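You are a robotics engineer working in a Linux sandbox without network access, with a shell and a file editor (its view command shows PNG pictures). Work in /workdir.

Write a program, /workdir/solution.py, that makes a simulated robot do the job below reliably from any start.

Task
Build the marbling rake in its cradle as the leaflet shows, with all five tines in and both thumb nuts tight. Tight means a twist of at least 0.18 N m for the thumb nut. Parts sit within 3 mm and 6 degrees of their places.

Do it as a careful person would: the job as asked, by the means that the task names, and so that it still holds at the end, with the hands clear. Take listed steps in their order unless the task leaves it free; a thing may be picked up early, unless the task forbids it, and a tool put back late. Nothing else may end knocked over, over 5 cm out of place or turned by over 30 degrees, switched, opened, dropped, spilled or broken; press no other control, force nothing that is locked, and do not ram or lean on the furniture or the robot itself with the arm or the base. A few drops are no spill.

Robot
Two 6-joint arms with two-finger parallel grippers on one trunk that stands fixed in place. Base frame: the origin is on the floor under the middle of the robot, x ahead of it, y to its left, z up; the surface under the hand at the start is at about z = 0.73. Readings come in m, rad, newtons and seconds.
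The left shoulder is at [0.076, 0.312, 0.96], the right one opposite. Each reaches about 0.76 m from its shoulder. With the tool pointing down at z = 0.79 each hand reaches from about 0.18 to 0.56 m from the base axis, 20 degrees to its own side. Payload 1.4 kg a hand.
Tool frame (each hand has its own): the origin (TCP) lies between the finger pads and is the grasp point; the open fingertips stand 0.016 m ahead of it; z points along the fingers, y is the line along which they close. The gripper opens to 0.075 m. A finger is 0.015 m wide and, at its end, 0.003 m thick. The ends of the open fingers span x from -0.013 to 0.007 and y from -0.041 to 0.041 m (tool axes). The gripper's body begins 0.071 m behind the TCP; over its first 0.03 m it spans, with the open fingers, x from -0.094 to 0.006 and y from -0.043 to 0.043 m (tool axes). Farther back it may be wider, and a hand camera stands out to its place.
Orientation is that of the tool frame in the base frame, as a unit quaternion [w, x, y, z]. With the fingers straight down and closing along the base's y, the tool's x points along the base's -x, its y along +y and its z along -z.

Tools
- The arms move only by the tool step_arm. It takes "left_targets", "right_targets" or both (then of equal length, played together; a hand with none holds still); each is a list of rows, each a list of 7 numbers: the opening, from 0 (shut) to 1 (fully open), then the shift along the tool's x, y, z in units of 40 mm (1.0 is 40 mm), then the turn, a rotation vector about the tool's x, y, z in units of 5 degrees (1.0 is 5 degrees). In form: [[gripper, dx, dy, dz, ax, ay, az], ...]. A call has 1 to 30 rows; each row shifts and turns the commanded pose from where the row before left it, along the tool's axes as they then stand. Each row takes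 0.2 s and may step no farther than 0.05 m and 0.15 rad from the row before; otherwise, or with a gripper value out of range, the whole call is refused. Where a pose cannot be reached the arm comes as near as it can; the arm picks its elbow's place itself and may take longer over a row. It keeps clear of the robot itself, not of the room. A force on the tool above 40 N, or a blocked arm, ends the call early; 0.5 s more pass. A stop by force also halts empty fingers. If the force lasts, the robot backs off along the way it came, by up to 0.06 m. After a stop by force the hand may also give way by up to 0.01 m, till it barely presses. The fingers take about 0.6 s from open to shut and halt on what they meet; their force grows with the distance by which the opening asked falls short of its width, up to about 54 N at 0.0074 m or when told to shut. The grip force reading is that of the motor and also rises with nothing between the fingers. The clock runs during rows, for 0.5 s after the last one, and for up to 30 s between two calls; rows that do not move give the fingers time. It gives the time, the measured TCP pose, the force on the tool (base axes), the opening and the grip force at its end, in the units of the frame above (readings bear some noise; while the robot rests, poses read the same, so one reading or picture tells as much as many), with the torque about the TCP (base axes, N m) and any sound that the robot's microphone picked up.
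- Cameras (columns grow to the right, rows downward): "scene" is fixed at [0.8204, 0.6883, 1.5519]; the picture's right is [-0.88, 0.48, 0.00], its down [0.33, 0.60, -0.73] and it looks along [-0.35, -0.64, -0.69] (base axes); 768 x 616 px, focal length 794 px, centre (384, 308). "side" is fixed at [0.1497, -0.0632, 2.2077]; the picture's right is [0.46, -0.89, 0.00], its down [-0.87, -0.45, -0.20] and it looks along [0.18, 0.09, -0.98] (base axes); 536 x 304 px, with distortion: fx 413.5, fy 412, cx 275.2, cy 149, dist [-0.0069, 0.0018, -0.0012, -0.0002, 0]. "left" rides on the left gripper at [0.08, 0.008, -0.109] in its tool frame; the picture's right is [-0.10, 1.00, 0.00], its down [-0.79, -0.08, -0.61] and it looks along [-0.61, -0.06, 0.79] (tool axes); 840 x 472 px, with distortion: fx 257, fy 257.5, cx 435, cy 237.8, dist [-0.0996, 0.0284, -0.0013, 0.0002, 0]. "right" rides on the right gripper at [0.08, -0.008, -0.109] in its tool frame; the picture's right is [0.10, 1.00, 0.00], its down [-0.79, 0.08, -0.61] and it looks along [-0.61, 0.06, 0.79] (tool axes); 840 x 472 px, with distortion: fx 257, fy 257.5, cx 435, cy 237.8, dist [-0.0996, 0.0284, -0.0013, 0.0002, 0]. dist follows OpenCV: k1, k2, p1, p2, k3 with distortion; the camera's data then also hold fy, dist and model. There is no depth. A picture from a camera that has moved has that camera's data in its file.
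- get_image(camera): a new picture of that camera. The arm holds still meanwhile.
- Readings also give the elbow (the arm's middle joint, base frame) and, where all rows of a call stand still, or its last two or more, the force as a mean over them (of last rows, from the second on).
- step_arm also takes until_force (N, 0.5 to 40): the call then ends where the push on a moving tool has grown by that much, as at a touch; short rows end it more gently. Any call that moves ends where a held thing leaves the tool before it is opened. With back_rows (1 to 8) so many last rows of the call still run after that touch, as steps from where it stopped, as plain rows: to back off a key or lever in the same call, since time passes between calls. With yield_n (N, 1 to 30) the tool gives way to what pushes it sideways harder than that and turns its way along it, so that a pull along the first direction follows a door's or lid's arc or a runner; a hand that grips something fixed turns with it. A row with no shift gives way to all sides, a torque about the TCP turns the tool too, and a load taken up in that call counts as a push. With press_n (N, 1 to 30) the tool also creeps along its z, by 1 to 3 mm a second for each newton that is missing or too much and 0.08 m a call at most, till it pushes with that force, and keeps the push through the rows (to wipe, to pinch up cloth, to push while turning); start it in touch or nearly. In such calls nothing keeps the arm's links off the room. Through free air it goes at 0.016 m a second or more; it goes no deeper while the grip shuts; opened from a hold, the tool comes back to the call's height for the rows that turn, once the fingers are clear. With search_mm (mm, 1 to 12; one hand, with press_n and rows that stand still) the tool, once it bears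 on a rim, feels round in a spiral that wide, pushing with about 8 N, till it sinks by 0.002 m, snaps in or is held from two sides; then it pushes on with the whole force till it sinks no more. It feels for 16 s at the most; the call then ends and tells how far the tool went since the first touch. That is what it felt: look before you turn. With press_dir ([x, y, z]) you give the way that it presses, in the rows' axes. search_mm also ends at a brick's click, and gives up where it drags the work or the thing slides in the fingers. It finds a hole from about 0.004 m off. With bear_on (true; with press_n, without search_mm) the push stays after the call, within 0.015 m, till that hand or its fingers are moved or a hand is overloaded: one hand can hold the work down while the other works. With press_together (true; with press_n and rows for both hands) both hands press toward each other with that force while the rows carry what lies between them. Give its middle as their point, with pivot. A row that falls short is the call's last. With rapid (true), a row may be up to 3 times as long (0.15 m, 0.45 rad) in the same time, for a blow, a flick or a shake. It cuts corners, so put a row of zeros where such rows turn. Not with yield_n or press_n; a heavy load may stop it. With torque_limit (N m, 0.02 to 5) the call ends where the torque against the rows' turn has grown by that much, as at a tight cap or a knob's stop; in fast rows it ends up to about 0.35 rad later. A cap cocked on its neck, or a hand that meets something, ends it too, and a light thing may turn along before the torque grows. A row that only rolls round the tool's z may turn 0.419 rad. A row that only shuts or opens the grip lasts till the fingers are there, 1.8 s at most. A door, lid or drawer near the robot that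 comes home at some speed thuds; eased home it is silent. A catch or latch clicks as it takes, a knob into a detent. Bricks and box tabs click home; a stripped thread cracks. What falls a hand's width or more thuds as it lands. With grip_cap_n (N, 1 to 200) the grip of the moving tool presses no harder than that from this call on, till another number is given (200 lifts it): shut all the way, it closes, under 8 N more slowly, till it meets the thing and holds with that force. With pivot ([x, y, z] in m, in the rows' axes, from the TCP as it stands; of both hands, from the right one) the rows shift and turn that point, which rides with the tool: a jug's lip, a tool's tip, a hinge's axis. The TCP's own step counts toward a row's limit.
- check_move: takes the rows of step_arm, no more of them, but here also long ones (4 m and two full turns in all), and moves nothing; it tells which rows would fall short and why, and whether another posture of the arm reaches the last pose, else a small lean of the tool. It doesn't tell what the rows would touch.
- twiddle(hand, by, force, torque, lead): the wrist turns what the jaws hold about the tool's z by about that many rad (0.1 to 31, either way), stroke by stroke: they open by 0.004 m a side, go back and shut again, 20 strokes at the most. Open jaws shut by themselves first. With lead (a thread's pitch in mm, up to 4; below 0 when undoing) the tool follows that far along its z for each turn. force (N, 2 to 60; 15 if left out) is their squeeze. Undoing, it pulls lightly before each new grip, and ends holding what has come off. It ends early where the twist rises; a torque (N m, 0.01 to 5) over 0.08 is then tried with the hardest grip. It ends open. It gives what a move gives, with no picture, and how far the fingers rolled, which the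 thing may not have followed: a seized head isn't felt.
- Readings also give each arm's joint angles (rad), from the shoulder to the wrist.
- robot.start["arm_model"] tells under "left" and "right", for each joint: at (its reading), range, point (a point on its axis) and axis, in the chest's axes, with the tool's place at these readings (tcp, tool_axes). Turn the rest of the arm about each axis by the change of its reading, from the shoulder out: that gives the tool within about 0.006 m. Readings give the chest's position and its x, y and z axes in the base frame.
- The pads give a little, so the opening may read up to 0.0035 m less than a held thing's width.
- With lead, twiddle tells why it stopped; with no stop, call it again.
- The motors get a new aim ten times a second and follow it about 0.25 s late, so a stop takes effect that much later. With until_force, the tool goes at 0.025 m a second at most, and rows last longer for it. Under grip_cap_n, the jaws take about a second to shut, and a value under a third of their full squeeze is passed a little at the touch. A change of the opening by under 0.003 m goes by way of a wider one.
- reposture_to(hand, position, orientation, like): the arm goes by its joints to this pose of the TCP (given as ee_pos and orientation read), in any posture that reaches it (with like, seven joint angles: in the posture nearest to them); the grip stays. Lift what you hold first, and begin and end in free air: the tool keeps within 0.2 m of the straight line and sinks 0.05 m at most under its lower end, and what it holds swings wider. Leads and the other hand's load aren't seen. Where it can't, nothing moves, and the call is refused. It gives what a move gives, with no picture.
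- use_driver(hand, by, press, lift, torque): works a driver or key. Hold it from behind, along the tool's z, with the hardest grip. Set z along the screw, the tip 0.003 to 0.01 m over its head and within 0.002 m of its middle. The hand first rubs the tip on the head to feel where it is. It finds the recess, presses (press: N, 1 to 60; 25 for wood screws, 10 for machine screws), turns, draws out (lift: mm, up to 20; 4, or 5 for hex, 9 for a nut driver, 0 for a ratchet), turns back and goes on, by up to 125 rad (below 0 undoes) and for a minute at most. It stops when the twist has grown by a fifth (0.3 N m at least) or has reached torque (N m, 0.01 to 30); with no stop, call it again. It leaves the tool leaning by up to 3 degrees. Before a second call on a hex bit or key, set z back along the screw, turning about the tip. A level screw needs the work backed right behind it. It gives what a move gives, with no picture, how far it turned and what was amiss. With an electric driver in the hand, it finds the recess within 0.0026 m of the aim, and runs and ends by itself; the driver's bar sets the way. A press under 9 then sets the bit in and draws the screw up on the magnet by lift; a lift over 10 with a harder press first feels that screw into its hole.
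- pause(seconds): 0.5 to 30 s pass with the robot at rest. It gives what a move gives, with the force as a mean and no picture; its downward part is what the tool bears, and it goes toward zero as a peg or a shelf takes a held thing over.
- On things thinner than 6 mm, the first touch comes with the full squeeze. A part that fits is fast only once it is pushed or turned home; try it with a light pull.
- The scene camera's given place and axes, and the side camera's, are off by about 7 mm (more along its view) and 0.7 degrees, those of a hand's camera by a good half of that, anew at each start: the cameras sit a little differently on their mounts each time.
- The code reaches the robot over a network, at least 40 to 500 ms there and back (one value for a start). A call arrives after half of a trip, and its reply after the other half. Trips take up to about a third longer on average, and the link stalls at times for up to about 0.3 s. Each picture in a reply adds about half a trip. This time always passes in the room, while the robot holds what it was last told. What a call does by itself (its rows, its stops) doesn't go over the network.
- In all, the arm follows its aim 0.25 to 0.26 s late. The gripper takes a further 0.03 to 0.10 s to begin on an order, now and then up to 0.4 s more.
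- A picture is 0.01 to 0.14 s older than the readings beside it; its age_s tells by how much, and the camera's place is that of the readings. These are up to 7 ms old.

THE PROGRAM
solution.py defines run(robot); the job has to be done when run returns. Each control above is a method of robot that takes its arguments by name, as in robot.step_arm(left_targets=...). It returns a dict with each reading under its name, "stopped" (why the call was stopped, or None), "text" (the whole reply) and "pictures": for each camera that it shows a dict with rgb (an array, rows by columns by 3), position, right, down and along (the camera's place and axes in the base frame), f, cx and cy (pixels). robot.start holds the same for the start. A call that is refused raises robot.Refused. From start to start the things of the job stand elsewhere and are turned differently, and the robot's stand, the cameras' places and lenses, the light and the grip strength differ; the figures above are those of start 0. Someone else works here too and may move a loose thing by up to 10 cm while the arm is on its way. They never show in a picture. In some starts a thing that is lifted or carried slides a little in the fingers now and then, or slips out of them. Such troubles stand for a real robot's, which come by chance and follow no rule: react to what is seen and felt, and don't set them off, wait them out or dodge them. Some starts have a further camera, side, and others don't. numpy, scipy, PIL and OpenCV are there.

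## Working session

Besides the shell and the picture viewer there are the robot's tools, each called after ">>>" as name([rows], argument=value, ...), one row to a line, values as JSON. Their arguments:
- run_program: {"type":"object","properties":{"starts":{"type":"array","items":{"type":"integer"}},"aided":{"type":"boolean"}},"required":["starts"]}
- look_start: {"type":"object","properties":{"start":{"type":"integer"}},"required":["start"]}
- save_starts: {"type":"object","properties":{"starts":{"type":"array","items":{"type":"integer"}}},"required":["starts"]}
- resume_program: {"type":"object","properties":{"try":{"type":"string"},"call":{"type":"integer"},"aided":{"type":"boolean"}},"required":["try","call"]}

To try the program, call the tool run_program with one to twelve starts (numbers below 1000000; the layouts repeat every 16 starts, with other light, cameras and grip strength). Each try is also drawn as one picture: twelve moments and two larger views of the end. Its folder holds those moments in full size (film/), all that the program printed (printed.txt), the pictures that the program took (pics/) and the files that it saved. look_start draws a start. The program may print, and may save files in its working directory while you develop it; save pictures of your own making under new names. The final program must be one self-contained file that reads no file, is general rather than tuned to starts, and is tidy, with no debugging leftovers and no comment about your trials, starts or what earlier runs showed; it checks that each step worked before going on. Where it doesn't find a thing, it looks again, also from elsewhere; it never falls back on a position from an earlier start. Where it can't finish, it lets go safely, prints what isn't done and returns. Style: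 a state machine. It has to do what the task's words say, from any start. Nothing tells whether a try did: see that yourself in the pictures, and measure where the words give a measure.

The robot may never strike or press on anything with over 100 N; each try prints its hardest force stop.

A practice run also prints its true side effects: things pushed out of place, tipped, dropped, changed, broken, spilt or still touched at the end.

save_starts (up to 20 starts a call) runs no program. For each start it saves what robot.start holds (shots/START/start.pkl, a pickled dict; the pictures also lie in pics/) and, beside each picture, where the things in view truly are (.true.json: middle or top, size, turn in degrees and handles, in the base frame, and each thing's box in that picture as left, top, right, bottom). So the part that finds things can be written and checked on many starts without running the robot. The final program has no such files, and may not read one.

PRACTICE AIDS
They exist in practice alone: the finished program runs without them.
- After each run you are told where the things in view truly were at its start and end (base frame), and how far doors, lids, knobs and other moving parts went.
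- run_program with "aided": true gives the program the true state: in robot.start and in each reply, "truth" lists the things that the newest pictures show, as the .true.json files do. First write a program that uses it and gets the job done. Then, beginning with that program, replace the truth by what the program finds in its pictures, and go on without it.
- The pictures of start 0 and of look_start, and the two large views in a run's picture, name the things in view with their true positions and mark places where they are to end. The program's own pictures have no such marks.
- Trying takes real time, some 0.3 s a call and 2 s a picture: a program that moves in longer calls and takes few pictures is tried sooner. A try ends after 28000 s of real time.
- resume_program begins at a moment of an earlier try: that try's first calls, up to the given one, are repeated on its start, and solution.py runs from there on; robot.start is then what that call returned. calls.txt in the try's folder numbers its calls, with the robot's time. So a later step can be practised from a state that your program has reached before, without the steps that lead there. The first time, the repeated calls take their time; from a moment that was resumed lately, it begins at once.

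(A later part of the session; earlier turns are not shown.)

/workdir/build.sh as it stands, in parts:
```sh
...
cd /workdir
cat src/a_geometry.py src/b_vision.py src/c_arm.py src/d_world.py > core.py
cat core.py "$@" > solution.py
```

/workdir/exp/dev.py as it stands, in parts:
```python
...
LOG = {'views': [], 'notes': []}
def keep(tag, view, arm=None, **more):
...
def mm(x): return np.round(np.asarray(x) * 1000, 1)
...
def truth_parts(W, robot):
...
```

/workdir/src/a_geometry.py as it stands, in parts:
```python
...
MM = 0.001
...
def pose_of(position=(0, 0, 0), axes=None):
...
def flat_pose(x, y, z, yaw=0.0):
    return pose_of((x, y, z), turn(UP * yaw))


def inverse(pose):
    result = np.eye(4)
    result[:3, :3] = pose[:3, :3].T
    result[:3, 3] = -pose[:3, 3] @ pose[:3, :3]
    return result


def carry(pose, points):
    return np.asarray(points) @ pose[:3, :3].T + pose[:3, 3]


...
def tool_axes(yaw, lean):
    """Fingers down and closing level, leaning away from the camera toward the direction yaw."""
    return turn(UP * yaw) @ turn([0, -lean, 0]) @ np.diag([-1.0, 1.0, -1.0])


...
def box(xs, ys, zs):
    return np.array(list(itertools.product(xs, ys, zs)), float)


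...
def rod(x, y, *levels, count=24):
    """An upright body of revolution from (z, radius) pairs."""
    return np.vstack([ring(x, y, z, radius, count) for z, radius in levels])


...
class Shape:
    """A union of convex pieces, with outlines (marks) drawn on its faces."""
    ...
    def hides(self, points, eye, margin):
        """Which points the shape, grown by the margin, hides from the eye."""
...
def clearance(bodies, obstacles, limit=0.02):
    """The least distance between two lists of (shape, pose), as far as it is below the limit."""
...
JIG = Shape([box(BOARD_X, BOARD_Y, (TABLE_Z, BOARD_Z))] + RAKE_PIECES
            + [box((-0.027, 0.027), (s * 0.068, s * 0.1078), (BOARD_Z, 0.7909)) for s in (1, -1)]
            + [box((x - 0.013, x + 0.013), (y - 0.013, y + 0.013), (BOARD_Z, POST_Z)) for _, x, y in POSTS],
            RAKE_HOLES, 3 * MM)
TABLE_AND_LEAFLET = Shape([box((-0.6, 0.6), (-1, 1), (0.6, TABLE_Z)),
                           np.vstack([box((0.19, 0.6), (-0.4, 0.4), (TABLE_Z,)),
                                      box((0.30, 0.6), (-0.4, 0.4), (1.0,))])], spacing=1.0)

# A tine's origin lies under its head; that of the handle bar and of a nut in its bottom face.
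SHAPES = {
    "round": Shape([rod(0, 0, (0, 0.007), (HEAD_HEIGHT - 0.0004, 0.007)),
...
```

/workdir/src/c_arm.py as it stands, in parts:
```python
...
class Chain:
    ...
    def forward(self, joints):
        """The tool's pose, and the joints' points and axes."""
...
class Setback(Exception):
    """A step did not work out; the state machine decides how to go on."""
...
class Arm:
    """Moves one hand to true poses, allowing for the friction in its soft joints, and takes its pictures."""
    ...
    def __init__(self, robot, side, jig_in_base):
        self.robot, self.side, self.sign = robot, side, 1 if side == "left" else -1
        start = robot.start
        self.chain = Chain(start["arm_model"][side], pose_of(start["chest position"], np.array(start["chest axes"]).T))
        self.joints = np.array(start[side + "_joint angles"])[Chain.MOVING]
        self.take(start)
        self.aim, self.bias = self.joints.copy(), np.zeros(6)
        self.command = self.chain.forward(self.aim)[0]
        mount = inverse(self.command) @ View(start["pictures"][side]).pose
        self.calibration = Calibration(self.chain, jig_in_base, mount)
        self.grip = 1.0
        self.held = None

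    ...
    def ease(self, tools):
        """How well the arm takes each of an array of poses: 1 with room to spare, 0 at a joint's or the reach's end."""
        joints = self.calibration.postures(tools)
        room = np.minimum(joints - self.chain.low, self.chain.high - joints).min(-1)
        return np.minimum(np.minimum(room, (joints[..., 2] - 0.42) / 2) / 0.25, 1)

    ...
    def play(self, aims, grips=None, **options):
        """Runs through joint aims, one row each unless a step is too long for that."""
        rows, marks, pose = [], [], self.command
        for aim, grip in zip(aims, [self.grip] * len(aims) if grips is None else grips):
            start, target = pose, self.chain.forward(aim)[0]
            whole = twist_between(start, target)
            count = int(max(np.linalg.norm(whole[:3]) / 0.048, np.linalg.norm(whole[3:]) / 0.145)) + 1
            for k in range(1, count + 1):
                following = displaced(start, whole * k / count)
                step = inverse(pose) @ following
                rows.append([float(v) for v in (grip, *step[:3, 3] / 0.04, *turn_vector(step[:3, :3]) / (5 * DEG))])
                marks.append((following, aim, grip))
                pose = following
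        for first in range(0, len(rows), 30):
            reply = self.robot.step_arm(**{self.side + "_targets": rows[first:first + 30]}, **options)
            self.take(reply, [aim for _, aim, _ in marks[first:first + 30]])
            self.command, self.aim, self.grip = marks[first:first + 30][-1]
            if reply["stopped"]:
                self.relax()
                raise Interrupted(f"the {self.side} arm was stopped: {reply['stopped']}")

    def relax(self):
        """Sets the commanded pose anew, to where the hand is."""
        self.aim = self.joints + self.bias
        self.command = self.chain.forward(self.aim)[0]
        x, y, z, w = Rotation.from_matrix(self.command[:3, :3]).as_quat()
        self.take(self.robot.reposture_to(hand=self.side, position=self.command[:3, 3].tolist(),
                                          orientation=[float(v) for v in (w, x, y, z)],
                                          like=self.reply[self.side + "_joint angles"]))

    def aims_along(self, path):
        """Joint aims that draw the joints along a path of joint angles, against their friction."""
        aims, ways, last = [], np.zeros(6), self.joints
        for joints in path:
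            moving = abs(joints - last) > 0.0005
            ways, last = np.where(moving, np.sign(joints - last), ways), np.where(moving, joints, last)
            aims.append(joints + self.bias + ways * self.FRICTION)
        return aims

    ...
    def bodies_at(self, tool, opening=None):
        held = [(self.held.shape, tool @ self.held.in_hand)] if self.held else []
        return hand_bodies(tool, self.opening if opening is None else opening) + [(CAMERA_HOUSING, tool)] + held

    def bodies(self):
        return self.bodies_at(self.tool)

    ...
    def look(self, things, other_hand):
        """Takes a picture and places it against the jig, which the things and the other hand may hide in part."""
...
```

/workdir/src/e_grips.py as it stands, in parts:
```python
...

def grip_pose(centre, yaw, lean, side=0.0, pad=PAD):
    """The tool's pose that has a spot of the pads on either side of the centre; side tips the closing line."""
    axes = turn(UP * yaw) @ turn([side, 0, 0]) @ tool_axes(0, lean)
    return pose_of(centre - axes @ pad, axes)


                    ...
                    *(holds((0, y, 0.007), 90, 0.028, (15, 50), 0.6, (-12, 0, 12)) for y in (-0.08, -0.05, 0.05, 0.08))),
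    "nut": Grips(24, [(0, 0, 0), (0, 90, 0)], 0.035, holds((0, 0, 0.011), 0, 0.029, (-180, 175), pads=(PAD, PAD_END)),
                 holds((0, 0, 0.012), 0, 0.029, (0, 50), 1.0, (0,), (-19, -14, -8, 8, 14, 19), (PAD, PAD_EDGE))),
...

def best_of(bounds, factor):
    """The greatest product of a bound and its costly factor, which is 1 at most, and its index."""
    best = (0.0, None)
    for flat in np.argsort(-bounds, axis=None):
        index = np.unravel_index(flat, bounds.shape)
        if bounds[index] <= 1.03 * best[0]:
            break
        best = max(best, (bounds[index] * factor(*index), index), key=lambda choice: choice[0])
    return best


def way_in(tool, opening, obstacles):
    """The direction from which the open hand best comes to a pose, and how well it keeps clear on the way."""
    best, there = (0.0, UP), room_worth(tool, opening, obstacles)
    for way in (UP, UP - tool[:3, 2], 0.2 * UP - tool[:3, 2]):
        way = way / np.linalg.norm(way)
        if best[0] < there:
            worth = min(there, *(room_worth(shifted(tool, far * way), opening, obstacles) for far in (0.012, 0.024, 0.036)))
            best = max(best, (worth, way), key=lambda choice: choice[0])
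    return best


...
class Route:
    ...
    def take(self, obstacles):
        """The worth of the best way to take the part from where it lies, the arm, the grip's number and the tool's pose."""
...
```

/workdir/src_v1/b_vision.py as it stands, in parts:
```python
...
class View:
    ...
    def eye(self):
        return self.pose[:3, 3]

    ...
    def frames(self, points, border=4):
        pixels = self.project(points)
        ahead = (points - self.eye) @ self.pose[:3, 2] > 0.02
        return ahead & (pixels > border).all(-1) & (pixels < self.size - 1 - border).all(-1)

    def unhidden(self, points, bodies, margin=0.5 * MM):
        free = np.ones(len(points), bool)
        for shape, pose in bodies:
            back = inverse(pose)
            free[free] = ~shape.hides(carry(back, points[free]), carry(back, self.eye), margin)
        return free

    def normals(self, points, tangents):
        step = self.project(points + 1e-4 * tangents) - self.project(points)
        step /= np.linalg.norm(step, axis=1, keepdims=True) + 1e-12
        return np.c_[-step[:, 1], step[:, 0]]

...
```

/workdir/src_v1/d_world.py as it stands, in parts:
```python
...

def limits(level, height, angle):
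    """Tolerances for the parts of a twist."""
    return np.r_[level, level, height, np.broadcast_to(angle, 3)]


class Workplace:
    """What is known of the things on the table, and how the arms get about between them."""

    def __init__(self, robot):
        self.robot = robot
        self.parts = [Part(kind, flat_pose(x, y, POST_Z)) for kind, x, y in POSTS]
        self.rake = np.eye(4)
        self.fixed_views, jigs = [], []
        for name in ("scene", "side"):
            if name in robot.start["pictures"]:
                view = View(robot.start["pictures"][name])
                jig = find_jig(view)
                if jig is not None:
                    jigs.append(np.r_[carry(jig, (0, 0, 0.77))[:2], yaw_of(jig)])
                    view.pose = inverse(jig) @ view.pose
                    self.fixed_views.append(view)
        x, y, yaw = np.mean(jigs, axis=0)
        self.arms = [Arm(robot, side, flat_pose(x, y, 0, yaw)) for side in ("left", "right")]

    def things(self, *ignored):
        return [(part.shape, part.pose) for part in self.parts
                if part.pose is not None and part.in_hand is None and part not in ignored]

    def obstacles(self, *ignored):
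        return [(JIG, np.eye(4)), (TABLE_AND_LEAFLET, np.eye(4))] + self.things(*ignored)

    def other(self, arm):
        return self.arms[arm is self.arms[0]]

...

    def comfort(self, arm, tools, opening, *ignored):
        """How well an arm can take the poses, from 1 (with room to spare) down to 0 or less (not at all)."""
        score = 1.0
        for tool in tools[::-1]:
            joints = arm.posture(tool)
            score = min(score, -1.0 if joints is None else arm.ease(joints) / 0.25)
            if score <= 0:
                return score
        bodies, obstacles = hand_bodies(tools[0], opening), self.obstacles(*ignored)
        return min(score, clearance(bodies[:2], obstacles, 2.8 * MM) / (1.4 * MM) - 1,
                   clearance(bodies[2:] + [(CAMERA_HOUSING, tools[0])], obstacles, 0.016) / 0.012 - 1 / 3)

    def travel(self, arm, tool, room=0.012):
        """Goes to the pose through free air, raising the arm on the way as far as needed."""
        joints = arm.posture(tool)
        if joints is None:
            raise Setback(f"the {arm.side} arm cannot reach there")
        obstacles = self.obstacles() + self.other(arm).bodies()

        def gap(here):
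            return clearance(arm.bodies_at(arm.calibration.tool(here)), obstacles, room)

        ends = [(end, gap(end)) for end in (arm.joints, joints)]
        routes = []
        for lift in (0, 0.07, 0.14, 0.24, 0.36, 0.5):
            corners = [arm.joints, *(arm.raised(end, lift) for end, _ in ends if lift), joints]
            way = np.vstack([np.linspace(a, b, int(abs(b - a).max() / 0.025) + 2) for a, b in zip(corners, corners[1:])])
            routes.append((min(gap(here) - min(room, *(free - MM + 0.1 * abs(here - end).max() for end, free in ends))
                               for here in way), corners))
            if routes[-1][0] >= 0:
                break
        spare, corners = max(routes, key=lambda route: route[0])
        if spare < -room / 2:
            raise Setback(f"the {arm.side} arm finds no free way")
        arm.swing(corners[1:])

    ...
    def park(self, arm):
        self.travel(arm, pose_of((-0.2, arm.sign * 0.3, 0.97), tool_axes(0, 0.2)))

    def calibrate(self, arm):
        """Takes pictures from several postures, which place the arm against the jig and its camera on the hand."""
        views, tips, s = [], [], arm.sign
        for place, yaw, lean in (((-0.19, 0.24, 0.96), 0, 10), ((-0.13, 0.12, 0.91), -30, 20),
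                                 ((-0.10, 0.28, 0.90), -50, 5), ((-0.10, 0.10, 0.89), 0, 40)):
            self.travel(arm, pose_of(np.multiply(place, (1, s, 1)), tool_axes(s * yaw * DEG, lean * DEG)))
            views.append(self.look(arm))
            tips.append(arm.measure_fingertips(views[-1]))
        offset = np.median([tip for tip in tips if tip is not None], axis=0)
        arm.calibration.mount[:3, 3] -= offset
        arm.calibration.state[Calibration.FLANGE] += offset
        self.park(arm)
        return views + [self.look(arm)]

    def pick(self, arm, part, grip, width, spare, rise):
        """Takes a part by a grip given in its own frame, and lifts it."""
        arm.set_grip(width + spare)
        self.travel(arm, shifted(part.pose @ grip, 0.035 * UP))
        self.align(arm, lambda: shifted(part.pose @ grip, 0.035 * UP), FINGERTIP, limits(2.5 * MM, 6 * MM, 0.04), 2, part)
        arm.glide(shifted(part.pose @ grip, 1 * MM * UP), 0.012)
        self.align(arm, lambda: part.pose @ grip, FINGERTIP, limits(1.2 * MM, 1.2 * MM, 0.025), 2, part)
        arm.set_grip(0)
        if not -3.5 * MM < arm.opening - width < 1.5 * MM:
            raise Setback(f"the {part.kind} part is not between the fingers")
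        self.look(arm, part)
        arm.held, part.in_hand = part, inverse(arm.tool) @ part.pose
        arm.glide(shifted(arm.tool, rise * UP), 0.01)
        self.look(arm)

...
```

```bash
cd /workdir && python - <<'E'
s=open('src/d_world.py').read()
i=s.index('def grip_pose(');j=s.index('def limits(')
s=s[:i]+s[j:]
s=s.replace('''        self.arms = [Arm(robot, side, flat_pose(x, y, 0, yaw)) for side in ("left", "right")]
''','''        self.arms = [Arm(robot, side, flat_pose(x, y, 0, yaw)) for side in ("left", "right")]
        self.base = inverse(flat_pose(x, y, 0, yaw))
        self.spots = carry(self.base, box((0.29, 0.35), (-0.2, -0.1, 0, 0.1, 0.2), (0,)))[:, :2]
''')
s=s.replace('''[(JIG, np.eye(4)), (TABLE_AND_LEAFLET, np.eye(4))] + self.things(*ignored)''','''[(JIG, np.eye(4)), (TABLE_AND_LEAFLET, np.eye(4)), (TRUNK, self.base)] + self.things(*ignored)''')
i=s.index('    def comfort(');j=s.index('    def travel(')
s=s[:i]+s[j:]
i=s.index('    def pick(')
s=s[:i]+'''    def look_at(self, points, views):
        """Takes a hand's picture from where it adds the most to what the views show of the points."""
        random = np.random.RandomState(len(views))
        places = random.uniform((-0.32, -0.45, 0.85), (0.12, 0.45, 0.98), (6000, 3))
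        tools = np.tile(np.eye(4), (len(places), 1, 1))
        tools[:, :3, 3] = places
        tools[:, :3, :3] = Rotation.from_euler("ZYX", random.uniform((-2, -0.7, -0.6), (2, 0.5, 0.6), places.shape)).as_matrix() @ tool_axes(0, 0)
        eases = np.array([arm.ease(tools) for arm in self.arms])
        tools, owners = tools[eases.max(0) > 0.7], eases.argmax(0)[eases.max(0) > 0.7]
        cameras = tools @ self.arms[0].calibration.mount
        sights = points - cameras[:, None, :3, 3]
        distances = np.linalg.norm(sights, axis=2)
        x, y, z = (sights @ cameras[:, :3, :3]).transpose(2, 0, 1)
        gains = (abs(x) < 1.1 * z) * (y > -0.75 * z) * (y < -0.22 * z) / np.maximum(distances, 0.2)
        obstacles = self.obstacles()
        for view in views:
            sight = points - view.eye
            distance = np.linalg.norm(sight, axis=1)
            alike = ((sights * sight).sum(2) / distances / distance).clip(0) ** 6
            gains *= 1 - view.shows(points, obstacles) * np.minimum(0.25 / distance, 1) * (0.4 + 0.55 * alike)

        def share_seen(k):
            arm = self.arms[owners[k]]
            if clearance(arm.bodies_at(tools[k]), obstacles, 0.03) < 0.03:
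                return 0.0
            hidden = np.any([shape.hides(carry(inverse(pose), points), carry(inverse(pose), cameras[k, :3, 3]), 2 * MM)
                             for shape, pose in obstacles], axis=0)
            return gains[k, ~hidden].sum() / gains[k].sum()

        _, index = best_of(gains.sum(1), share_seen)
        if index is None:
            raise Setback("no hand can get a view of that place")
        arm = self.arms[owners[index]]
        self.travel(arm, tools[index])
        return self.look(arm)
'''
s=s.replace('''        obstacles = self.obstacles() + self.other(arm).bodies()

        def gap''','''        if not self.other(arm).parked and not arm.parked_next:
            self.park(self.other(arm))
        obstacles = self.obstacles() + self.other(arm).bodies()

        def gap''')
s=s.replace('''    def travel(self, arm, tool, room=0.012):
        """Goes to the pose through free air, raising the arm on the way as far as needed."""
''','''    def travel(self, arm, tool):
        """Brings a hand to the pose, with the other one out of the way."""
        self.park(self.other(arm))
        arm.parked = False
        self.fly(arm, tool)

    def fly(self, arm, tool, room=0.012):
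        """Goes to the pose through free air, raising the arm on the way as far as needed."""
''').replace('''        if not self.other(arm).parked and not arm.parked_next:
            self.park(self.other(arm))
''','')
s=s.replace('''        self.travel(arm, pose_of((-0.2, arm.sign * 0.3, 0.97), tool_axes(0, 0.2)))''','''        if not arm.parked:
            self.fly(arm, self.base @ pose_of((0.29, arm.sign * 0.40, 0.99), tool_axes(0, 0.1)))
            arm.parked = True''')
s=s.replace('''        self.park(arm)
        return views + [self.look(arm)]''','''        return views''')
open('src/d_world.py','w').write(s)
s=open('src/c_arm.py').read()
s=s.replace('''        self.grip = 1.0
        self.held = None''','''        self.grip, self.held, self.parked = 1.0, None, True''')
s=s.replace('''                self.relax()
                raise''','''                self.relax("the commanded pose is now the measured one" in reply["stopped"])
                raise''')
i=s.index('    def relax(');j=s.index('    def aims_along(')
s=s[:i]+'''    def relax(self, done):
        """Sets the commanded pose to where the hand is, unless the robot has done so."""
        self.aim = self.joints.copy()
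        self.command = self.chain.forward(self.aim)[0]
        if not done:
            x, y, z, w = Rotation.from_matrix(self.command[:3, :3]).as_quat()
            self.take(self.robot.reposture_to(hand=self.side, position=self.command[:3, 3].tolist(),
                                              orientation=[float(v) for v in (w, x, y, z)],
                                              like=self.reply[self.side + "_joint angles"]))

'''+s[j:]
open('src/c_arm.py','w').write(s)
s=open('src/b_vision.py').read()
s=s.replace('''    def normals(self, points, tangents):''','''    def shows(self, points, bodies):
        return self.frames(points) & self.unhidden(points, bodies + self.blockers)

    def normals(self, points, tangents):''')
open('src/b_vision.py','w').write(s)
s=open('src/a_geometry.py').read()
s=s.replace('''
# A tine's origin''','''TRUNK = Shape([box((-0.12, 0.145), (-0.44, 0.44), (0.76, 0.88)), rod(0, 0, (0.88, 0.06), (1.6, 0.06), count=8)], spacing=1.0)

# A tine's origin''')
open('src/a_geometry.py','w').write(s)
s=open('src/e_grips.py').read()
i=s.index('def best_of(');j=s.index('def way_in(')
b=s[i:j];s=s[:i]+s[j:]
s=s.replace("[(0, 0, 0), (0, 90, 0)], 0.035","[(0, 0, 0), (0, 90, 0), (0, 180, 0)], 0.035")
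open('src/e_grips.py','w').write(s)
s=open('src/d_world.py').read()
s=s.replace('class Workplace:',b+'class Workplace:')
open('src/d_world.py','w').write(s)
E
cat > exp/e13.py <<'E'

def main(robot):
    W = Workplace(robot)
    for v in W.fixed_views: keep('fixed', v)
    views = []
    for arm in W.arms: views += W.calibrate(arm)
    grid = box(np.arange(-0.25, 0.18, 0.04), np.arange(-0.4, 0.41, 0.04), (0.75,))
    for k in range(3):
        t = _time.process_time()
        views.append(W.look_at(grid, views)); print('eye', mm(views[-1].eye), _time.process_time() - t)
    n = len(W.parts); truth_parts(W, robot); loose = W.parts[n:]; del W.parts[n:]
    LOG['truth'] = [(p.kind, p.pose) for p in loose]
    for p in loose:
        for k in range(2):
            t = _time.process_time()
            views.append(W.look_at(carry(p.pose, [(0, 0, 0.009)]), views)); print(p.kind, 'eye', mm(views[-1].eye), _time.process_time() - t)
E
./build.sh src/e_grips.py exp/dev.py exp/e13.py && python -c "import solution"
```

```text
(no output)
```

>>> run_program(starts=[17,18,19,22,23,24,26,29,31], aided=true)

```text
start 17: the program ran to its end; ended at 74 s after 31 calls; force stops 0; side effects: none; picture: runs/013_start17/film.png
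truly, at the start (base frame, m): round tine middle [0.47, 0.22, 0.775], turned -90.0 degrees; round tine middle [0.47, 0.165, 0.775], turned -90.0 degrees; round tine middle [0.47, -0.22, 0.775], turned -90.0 degrees; flat tine middle [0.53, 0.195, 0.775], turned -90.0 degrees; flat tine middle [0.47, -0.165, 0.775], turned -90.0 degrees; handle bar middle [0.582, 0.034, 0.765], turned 75.0 degrees; thumb nut middle [0.405, 0.202, 0.743], turned 62.0 degrees; thumb nut middle [0.653, -0.055, 0.749], turned -38.0 degrees; rake head middle [0.505, 0.0, 0.804], turned -90.0 degrees; rake parts board middle [0.54, 0.0, 0.761], turned -90.0 degrees; purple poured coaster middle [0.515, 0.545, 0.734], turned -86.0 degrees
truly, at the end (base frame, m): round tine middle [0.47, 0.22, 0.775], turned -90.0 degrees; round tine middle [0.47, 0.165, 0.775], turned -90.0 degrees; round tine middle [0.47, -0.22, 0.775], turned -90.0 degrees; flat tine middle [0.53, 0.195, 0.775], turned -90.0 degrees; flat tine middle [0.47, -0.165, 0.775], turned -90.0 degrees; handle bar middle [0.582, 0.034, 0.765], turned 75.0 degrees; thumb nut middle [0.405, 0.202, 0.743], turned 62.0 degrees; thumb nut middle [0.653, -0.055, 0.749], turned -38.0 degrees; rake head middle [0.505, 0.0, 0.804], turned -90.0 degrees; rake parts board middle [0.54, 0.0, 0.761], turned -90.0 degrees; rake leaflet middle [0.824, 0.071, 0.863], turned -88.0 degrees; purple poured coaster middle [0.515, 0.545, 0.734], turned -86.0 degrees; orange poured coaster middle [0.525, -0.54, 0.734], turned -93.0 degrees
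views)); print(p.kind, 'eye', mm(views[-1].eye), _time.process_time() - t)
                 ~~~~~~~~~^^^^^^^^^^^^^^^^^^^^^^^^^^^^^^^^^^^^^^^
  File "solution.py", line 1044, in look_at
    raise Setback("no hand can get a view of that place")
<run_path>.Setback: no hand can get a view of that place

start 18: the program ran to its end; ended at 111 s after 41 calls; force stops 0; side effects: none; picture: runs/013_start18/film.png
truly, at the start (base frame, m): round tine middle [0.47, 0.17, 0.775], turned -90.0 degrees; round tine middle [0.47, 0.115, 0.775], turned -90.0 degrees; round tine middle [0.47, -0.27, 0.775], turned -90.0 degrees; flat tine middle [0.53, 0.145, 0.775], turned -90.0 degrees; flat tine middle [0.47, -0.215, 0.775], turned -90.0 degrees; handle bar middle [0.615, -0.05, 0.765], turned -90.0 degrees; thumb nut middle [0.438, -0.119, 0.749], turned 86.0 degrees; thumb nut middle [0.537, -0.013, 0.749], turned -120.0 degrees; rake head middle [0.505, -0.05, 0.804], turned -90.0 degrees; purple poured coaster middle [0.515, 0.495, 0.734], turned -86.0 degrees; rake parts board middle [0.54, -0.05, 0.761], turned -90.0 degrees
truly, at the end (base frame, m): round tine middle [0.47, 0.17, 0.775], turned -90.0 degrees; round tine middle [0.47, 0.115, 0.775], turned -90.0 degrees; round tine middle [0.47, -0.27, 0.775], turned -90.0 degrees; flat tine middle [0.53, 0.145, 0.775], turned -90.0 degrees; flat tine middle [0.47, -0.215, 0.775], turned -90.0 degrees; handle bar middle [0.615, -0.05, 0.765], turned -90.0 degrees; thumb nut middle [0.438, -0.119, 0.749], turned 86.0 degrees; thumb nut middle [0.537, -0.013, 0.749], turned -120.0 degrees; rake head middle [0.505, -0.05, 0.804], turned -90.0 degrees; rake parts board middle [0.54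, -0.05, 0.761], turned -90.0 degrees; orange poured coaster middle [0.525, -0.59, 0.734], turned -93.0 degrees; rake leaflet middle [0.81, -0.108, 0.863], turned -88.0 degrees

start 19: the program ran to its end; ended at 113 s after 42 calls; force stops 0; side effects: none; picture: runs/013_start19/film.png
truly, at the start (base frame, m): round tine middle [0.52, 0.22, 0.775], turned -90.0 degrees; round tine middle [0.52, 0.165, 0.775], turned -90.0 degrees; round tine middle [0.52, -0.22, 0.775], turned -90.0 degrees; flat tine middle [0.58, 0.195, 0.775], turned -90.0 degrees; flat tine middle [0.52, -0.165, 0.775], turned -90.0 degrees; handle bar middle [0.583, 0.299, 0.761], turned -12.0 degrees; thumb nut middle [0.607, 0.074, 0.749], turned 97.0 degrees; thumb nut middle [0.479, 0.021, 0.749], turned -142.0 degrees; rake head middle [0.555, 0.0, 0.804], turned -90.0 degrees; rake parts board middle [0.59, 0.0, 0.761], turned -90.0 degrees; purple poured coaster middle [0.565, 0.545, 0.734], turned -86.0 degrees
truly, at the end (base frame, m): round tine middle [0.52, 0.22, 0.775], turned -90.0 degrees; round tine middle [0.52, 0.165, 0.775], turned -90.0 degrees; round tine middle [0.52, -0.22, 0.775], turned -90.0 degrees; flat tine middle [0.58, 0.195, 0.775], turned -90.0 degrees; flat tine middle [0.52, -0.165, 0.775], turned -90.0 degrees; handle bar middle [0.583, 0.299, 0.761], turned -12.0 degrees; thumb nut middle [0.607, 0.074, 0.749], turned 97.0 degrees; thumb nut middle [0.479, 0.021, 0.749], turned -142.0 degrees; rake head middle [0.555, 0.0, 0.804], turned -90.0 degrees; rake parts board middle [0.59, 0.0, 0.761], turned -90.0 degrees; rake leaflet middle [0.853, 0.039, 0.863], turned -96.0 degrees; orange poured coaster middle [0.575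, -0.54, 0.734], turned -93.0 degrees

start 22: the program ran to its end; ended at 118 s after 41 calls; force stops 0; side effects: none; picture: runs/013_start22/film.png
truly, at the start (base frame, m): round tine middle [0.52, 0.22, 0.775], turned -90.0 degrees; round tine middle [0.52, 0.165, 0.775], turned -90.0 degrees; round tine middle [0.52, -0.22, 0.775], turned -90.0 degrees; flat tine middle [0.58, 0.195, 0.775], turned -90.0 degrees; flat tine middle [0.52, -0.165, 0.775], turned -90.0 degrees; handle bar middle [0.629, -0.126, 0.765], turned 178.0 degrees; thumb nut middle [0.471, 0.187, 0.749], turned -21.0 degrees; thumb nut middle [0.454, -0.007, 0.741], turned -82.0 degrees; purple poured coaster middle [0.565, 0.545, 0.734], turned -86.0 degrees; orange poured coaster middle [0.575, -0.54, 0.734], turned -93.0 degrees
truly, at the end (base frame, m): round tine middle [0.52, 0.22, 0.775], turned -90.0 degrees; round tine middle [0.52, 0.165, 0.775], turned -90.0 degrees; round tine middle [0.52, -0.22, 0.775], turned -90.0 degrees; flat tine middle [0.58, 0.195, 0.775], turned -90.0 degrees; flat tine middle [0.52, -0.165, 0.775], turned -90.0 degrees; handle bar middle [0.629, -0.126, 0.765], turned 178.0 degrees; thumb nut middle [0.471, 0.187, 0.749], turned -21.0 degrees; thumb nut middle [0.454, -0.007, 0.741], turned -82.0 degrees; rake head middle [0.555, 0.0, 0.804], turned -90.0 degrees; rake parts board middle [0.59, 0.0, 0.761], turned -90.0 degrees; rake leaflet middle [0.868, 0.027, 0.863], turned -89.0 degrees; purple poured coaster middle [0.565, 0.545, 0.734], turned -86.0 degrees; orange poured coaster middle [0.575, -0.54, 0.734], turned -93.0 degrees; yellow poured coaster middle [0.725, 0.535, 0.734], turned -97.0 degrees

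start 23: the program ran to its end; ended at 17 s after 8 calls; force stops 0; side effects: none; picture: runs/013_start23/film.png
truly, at the start (base frame, m): round tine middle [0.47, 0.12, 0.775], turned -90.0 degrees; round tine middle [0.47, 0.065, 0.775], turned -90.0 degrees; round tine middle [0.47, -0.32, 0.775], turned -90.0 degrees; flat tine middle [0.53, 0.095, 0.775], turned -90.0 degrees; flat tine middle [0.47, -0.265, 0.775], turned -90.0 degrees; handle bar middle [0.626, -0.085, 0.765], turned -56.0 degrees; thumb nut middle [0.606, 0.168, 0.749], turned -171.0 degrees; thumb nut middle [0.402, -0.023, 0.742], turned 98.0 degrees; rake head middle [0.505, -0.1, 0.804], turned -90.0 degrees; purple poured coaster middle [0.515, 0.445, 0.734], turned -86.0 degrees; rake parts board middle [0.54, -0.1, 0.761], turned -90.0 degrees
truly, at the end (base frame, m): round tine middle [0.47, 0.12, 0.775], turned -90.0 degrees; round tine middle [0.47, 0.065, 0.775], turned -90.0 degrees; round tine middle [0.47, -0.32, 0.775], turned -90.0 degrees; flat tine middle [0.53, 0.095, 0.775], turned -90.0 degrees; flat tine middle [0.47, -0.265, 0.775], turned -90.0 degrees; handle bar middle [0.626, -0.085, 0.765], turned -56.0 degrees; thumb nut middle [0.606, 0.168, 0.749], turned -171.0 degrees; thumb nut middle [0.402, -0.023, 0.742], turned 98.0 degrees; rake head middle [0.505, -0.1, 0.804], turned -90.0 degrees; rake parts board middle [0.54, -0.1, 0.761], turned -90.0 degrees; rake leaflet middle [0.831, -0.073, 0.863], turned -90.0 degrees
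  return _methods._mean(a, axis=axis, dtype=dtype,
  ret = ret.dtype.type(ret / rcount)
solution.py:563: RuntimeWarning: invalid value encountered in scalar divide
  lift = np.angle(span / upper / (abs(upper) + abs(fore) * np.exp(1j * bend)))
  r = _umath_linalg.det(a, signature=signature)
~~^^^^^^^^^^^^^^^^^^^^^^^^
    raise LinAlgError("SVD did not converge")
numpy.linalg.LinAlgError: SVD did not converge

start 24: the program ran to its end; ended at 35 s after 17 calls; force stops 0; side effects: none; picture: runs/013_start24/film.png
truly, at the start (base frame, m): round tine middle [0.52, 0.27, 0.775], turned -90.0 degrees; round tine middle [0.52, 0.215, 0.775], turned -90.0 degrees; round tine middle [0.52, -0.17, 0.775], turned -90.0 degrees; flat tine middle [0.58, 0.245, 0.775], turned -90.0 degrees; flat tine middle [0.52, -0.115, 0.775], turned -90.0 degrees; handle bar middle [0.448, -0.027, 0.754], turned -92.0 degrees; thumb nut middle [0.438, 0.1, 0.738], turned 118.0 degrees; thumb nut middle [0.433, -0.159, 0.738], turned -137.0 degrees; orange poured coaster middle [0.575, -0.49, 0.734], turned -93.0 degrees; purple poured coaster middle [0.565, 0.595, 0.734], turned -86.0 degrees
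truly, at the end (base frame, m): round tine middle [0.52, 0.27, 0.775], turned -90.0 degrees; round tine middle [0.52, 0.215, 0.775], turned -90.0 degrees; round tine middle [0.52, -0.17, 0.775], turned -90.0 degrees; flat tine middle [0.58, 0.245, 0.775], turned -90.0 degrees; flat tine middle [0.52, -0.115, 0.775], turned -90.0 degrees; handle bar middle [0.448, -0.027, 0.754], turned -92.0 degrees; thumb nut middle [0.438, 0.1, 0.738], turned 118.0 degrees; thumb nut middle [0.433, -0.159, 0.738], turned -137.0 degrees; rake head middle [0.555, 0.05, 0.804], turned -90.0 degrees; rake parts board middle [0.59, 0.05, 0.761], turned -90.0 degrees; rake leaflet middle [0.857, 0.06, 0.863], turned -95.0 degrees; purple poured coaster middle [0.565, 0.595, 0.734], turned -86.0 degrees
  return _methods._mean(a, axis=axis, dtype=dtype,
  ret = ret.dtype.type(ret / rcount)
solution.py:563: RuntimeWarning: invalid value encountered in divide
  lift = np.angle(span / upper / (abs(upper) + abs(fore) * np.exp(1j * bend)))

    views.append(W.look_at(grid, views)); print('eye', mm(views[-1].eye), _time.process_time() - t)
                 ~~~~~~~~~^^^^^^^^^^^^^
  File "solution.py", line 1044, in look_at
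    raise Setback("no hand can get a view of that place")
<run_path>.Setback: no hand can get a view of that place

start 26: the program ran to its end; ended at 17 s after 8 calls; force stops 0; side effects: none; picture: runs/013_start26/film.png
truly, at the start (base frame, m): round tine middle [0.47, 0.12, 0.775], turned -90.0 degrees; round tine middle [0.47, 0.065, 0.775], turned -90.0 degrees; round tine middle [0.47, -0.32, 0.775], turned -90.0 degrees; flat tine middle [0.53, 0.095, 0.775], turned -90.0 degrees; flat tine middle [0.47, -0.265, 0.775], turned -90.0 degrees; handle bar middle [0.372, -0.018, 0.761], turned -49.0 degrees; thumb nut middle [0.588, 0.16, 0.749], turned -110.0 degrees; thumb nut middle [0.615, -0.246, 0.749], turned 60.0 degrees; rake head middle [0.505, -0.1, 0.804], turned -90.0 degrees; purple poured coaster middle [0.515, 0.445, 0.734], turned -86.0 degrees; rake parts board middle [0.54, -0.1, 0.761], turned -90.0 degrees
truly, at the end (base frame, m): round tine middle [0.47, 0.12, 0.775], turned -90.0 degrees; round tine middle [0.47, 0.065, 0.775], turned -90.0 degrees; round tine middle [0.47, -0.32, 0.775], turned -90.0 degrees; flat tine middle [0.53, 0.095, 0.775], turned -90.0 degrees; flat tine middle [0.47, -0.265, 0.775], turned -90.0 degrees; handle bar middle [0.372, -0.018, 0.761], turned -49.0 degrees; thumb nut middle [0.588, 0.16, 0.749], turned -110.0 degrees; thumb nut middle [0.615, -0.246, 0.749], turned 60.0 degrees; rake head middle [0.505, -0.1, 0.804], turned -90.0 degrees; rake parts board middle [0.54, -0.1, 0.761], turned -90.0 degrees; rake leaflet middle [0.812, -0.147, 0.863], turned -88.0 degrees
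  return _methods._mean(a, axis=axis, dtype=dtype,
  ret = ret.dtype.type(ret / rcount)
solution.py:563: RuntimeWarning: invalid value encountered in scalar divide
  lift = np.angle(span / upper / (abs(upper) + abs(fore) * np.exp(1j * bend)))
  r = _umath_linalg.det(a, signature=signature)
~~^^^^^^^^^^^^^^^^^^^^^^^^
    raise LinAlgError("SVD did not converge")
numpy.linalg.LinAlgError: SVD did not converge

start 29: the program ran to its end; ended at 33 s after 17 calls; force stops 0; side effects: none; picture: runs/013_start29/film.png
truly, at the start (base frame, m): round tine middle [0.47, 0.17, 0.775], turned -90.0 degrees; round tine middle [0.47, 0.115, 0.775], turned -90.0 degrees; round tine middle [0.47, -0.27, 0.775], turned -90.0 degrees; flat tine middle [0.53, 0.145, 0.775], turned -90.0 degrees; flat tine middle [0.47, -0.215, 0.775], turned -90.0 degrees; handle bar middle [0.37, -0.088, 0.761], turned 55.0 degrees; thumb nut middle [0.562, 0.102, 0.749], turned 47.0 degrees; thumb nut middle [0.527, -0.288, 0.749], turned 120.0 degrees; rake head middle [0.505, -0.05, 0.804], turned -90.0 degrees; purple poured coaster middle [0.515, 0.495, 0.734], turned -86.0 degrees; rake parts board middle [0.54, -0.05, 0.761], turned -90.0 degrees
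truly, at the end (base frame, m): round tine middle [0.47, 0.17, 0.775], turned -90.0 degrees; round tine middle [0.47, 0.115, 0.775], turned -90.0 degrees; round tine middle [0.47, -0.27, 0.775], turned -90.0 degrees; flat tine middle [0.53, 0.145, 0.775], turned -90.0 degrees; flat tine middle [0.47, -0.215, 0.775], turned -90.0 degrees; handle bar middle [0.37, -0.088, 0.761], turned 55.0 degrees; thumb nut middle [0.562, 0.102, 0.749], turned 47.0 degrees; thumb nut middle [0.527, -0.288, 0.749], turned 120.0 degrees; rake head middle [0.505, -0.05, 0.804], turned -90.0 degrees; rake parts board middle [0.54, -0.05, 0.761], turned -90.0 degrees; purple poured coaster middle [0.515, 0.495, 0.734], turned -86.0 degrees; rake leaflet middle [0.809, -0.015, 0.863], turned -91.0 degrees
  return _methods._mean(a, axis=axis, dtype=dtype,
  ret = ret.dtype.type(ret / rcount)
solution.py:563: RuntimeWarning: invalid value encountered in divide
  lift = np.angle(span / upper / (abs(upper) + abs(fore) * np.exp(1j * bend)))

    views.append(W.look_at(grid, views)); print('eye', mm(views[-1].eye), _time.process_time() - t)
                 ~~~~~~~~~^^^^^^^^^^^^^
  File "solution.py", line 1044, in look_at
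    raise Setback("no hand can get a view of that place")
<run_path>.Setback: no hand can get a view of that place

start 31: the program ran to its end; ended at 101 s after 39 calls; force stops 0; side effects: none; picture: runs/013_start31/film.png
truly, at the start (base frame, m): round tine middle [0.52, 0.22, 0.775], turned -90.0 degrees; round tine middle [0.52, 0.165, 0.775], turned -90.0 degrees; round tine middle [0.52, -0.22, 0.775], turned -90.0 degrees; flat tine middle [0.58, 0.195, 0.775], turned -90.0 degrees; flat tine middle [0.52, -0.165, 0.775], turned -90.0 degrees; handle bar middle [0.677, 0.017, 0.765], turned -116.0 degrees; thumb nut middle [0.424, 0.002, 0.738], turned -169.0 degrees; thumb nut middle [0.525, 0.006, 0.749], turned -178.0 degrees; rake head middle [0.555, 0.0, 0.804], turned -90.0 degrees; purple poured coaster middle [0.565, 0.545, 0.734], turned -86.0 degrees; rake parts board middle [0.59, 0.0, 0.761], turned -90.0 degrees
truly, at the end (base frame, m): round tine middle [0.52, 0.22, 0.775], turned -90.0 degrees; round tine middle [0.52, 0.165, 0.775], turned -90.0 degrees; round tine middle [0.52, -0.22, 0.775], turned -90.0 degrees; flat tine middle [0.58, 0.195, 0.775], turned -90.0 degrees; flat tine middle [0.52, -0.165, 0.775], turned -90.0 degrees; handle bar middle [0.677, 0.017, 0.765], turned -116.0 degrees; thumb nut middle [0.424, 0.002, 0.738], turned -169.0 degrees; thumb nut middle [0.525, 0.006, 0.749], turned -178.0 degrees; rake head middle [0.555, 0.0, 0.804], turned -90.0 degrees; rake parts board middle [0.59, 0.0, 0.761], turned -90.0 degrees; rake leaflet middle [0.876, -0.099, 0.863], turned -89.0 degrees; purple poured coaster middle [0.565, 0.545, 0.734], turned -86.0 degrees
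```

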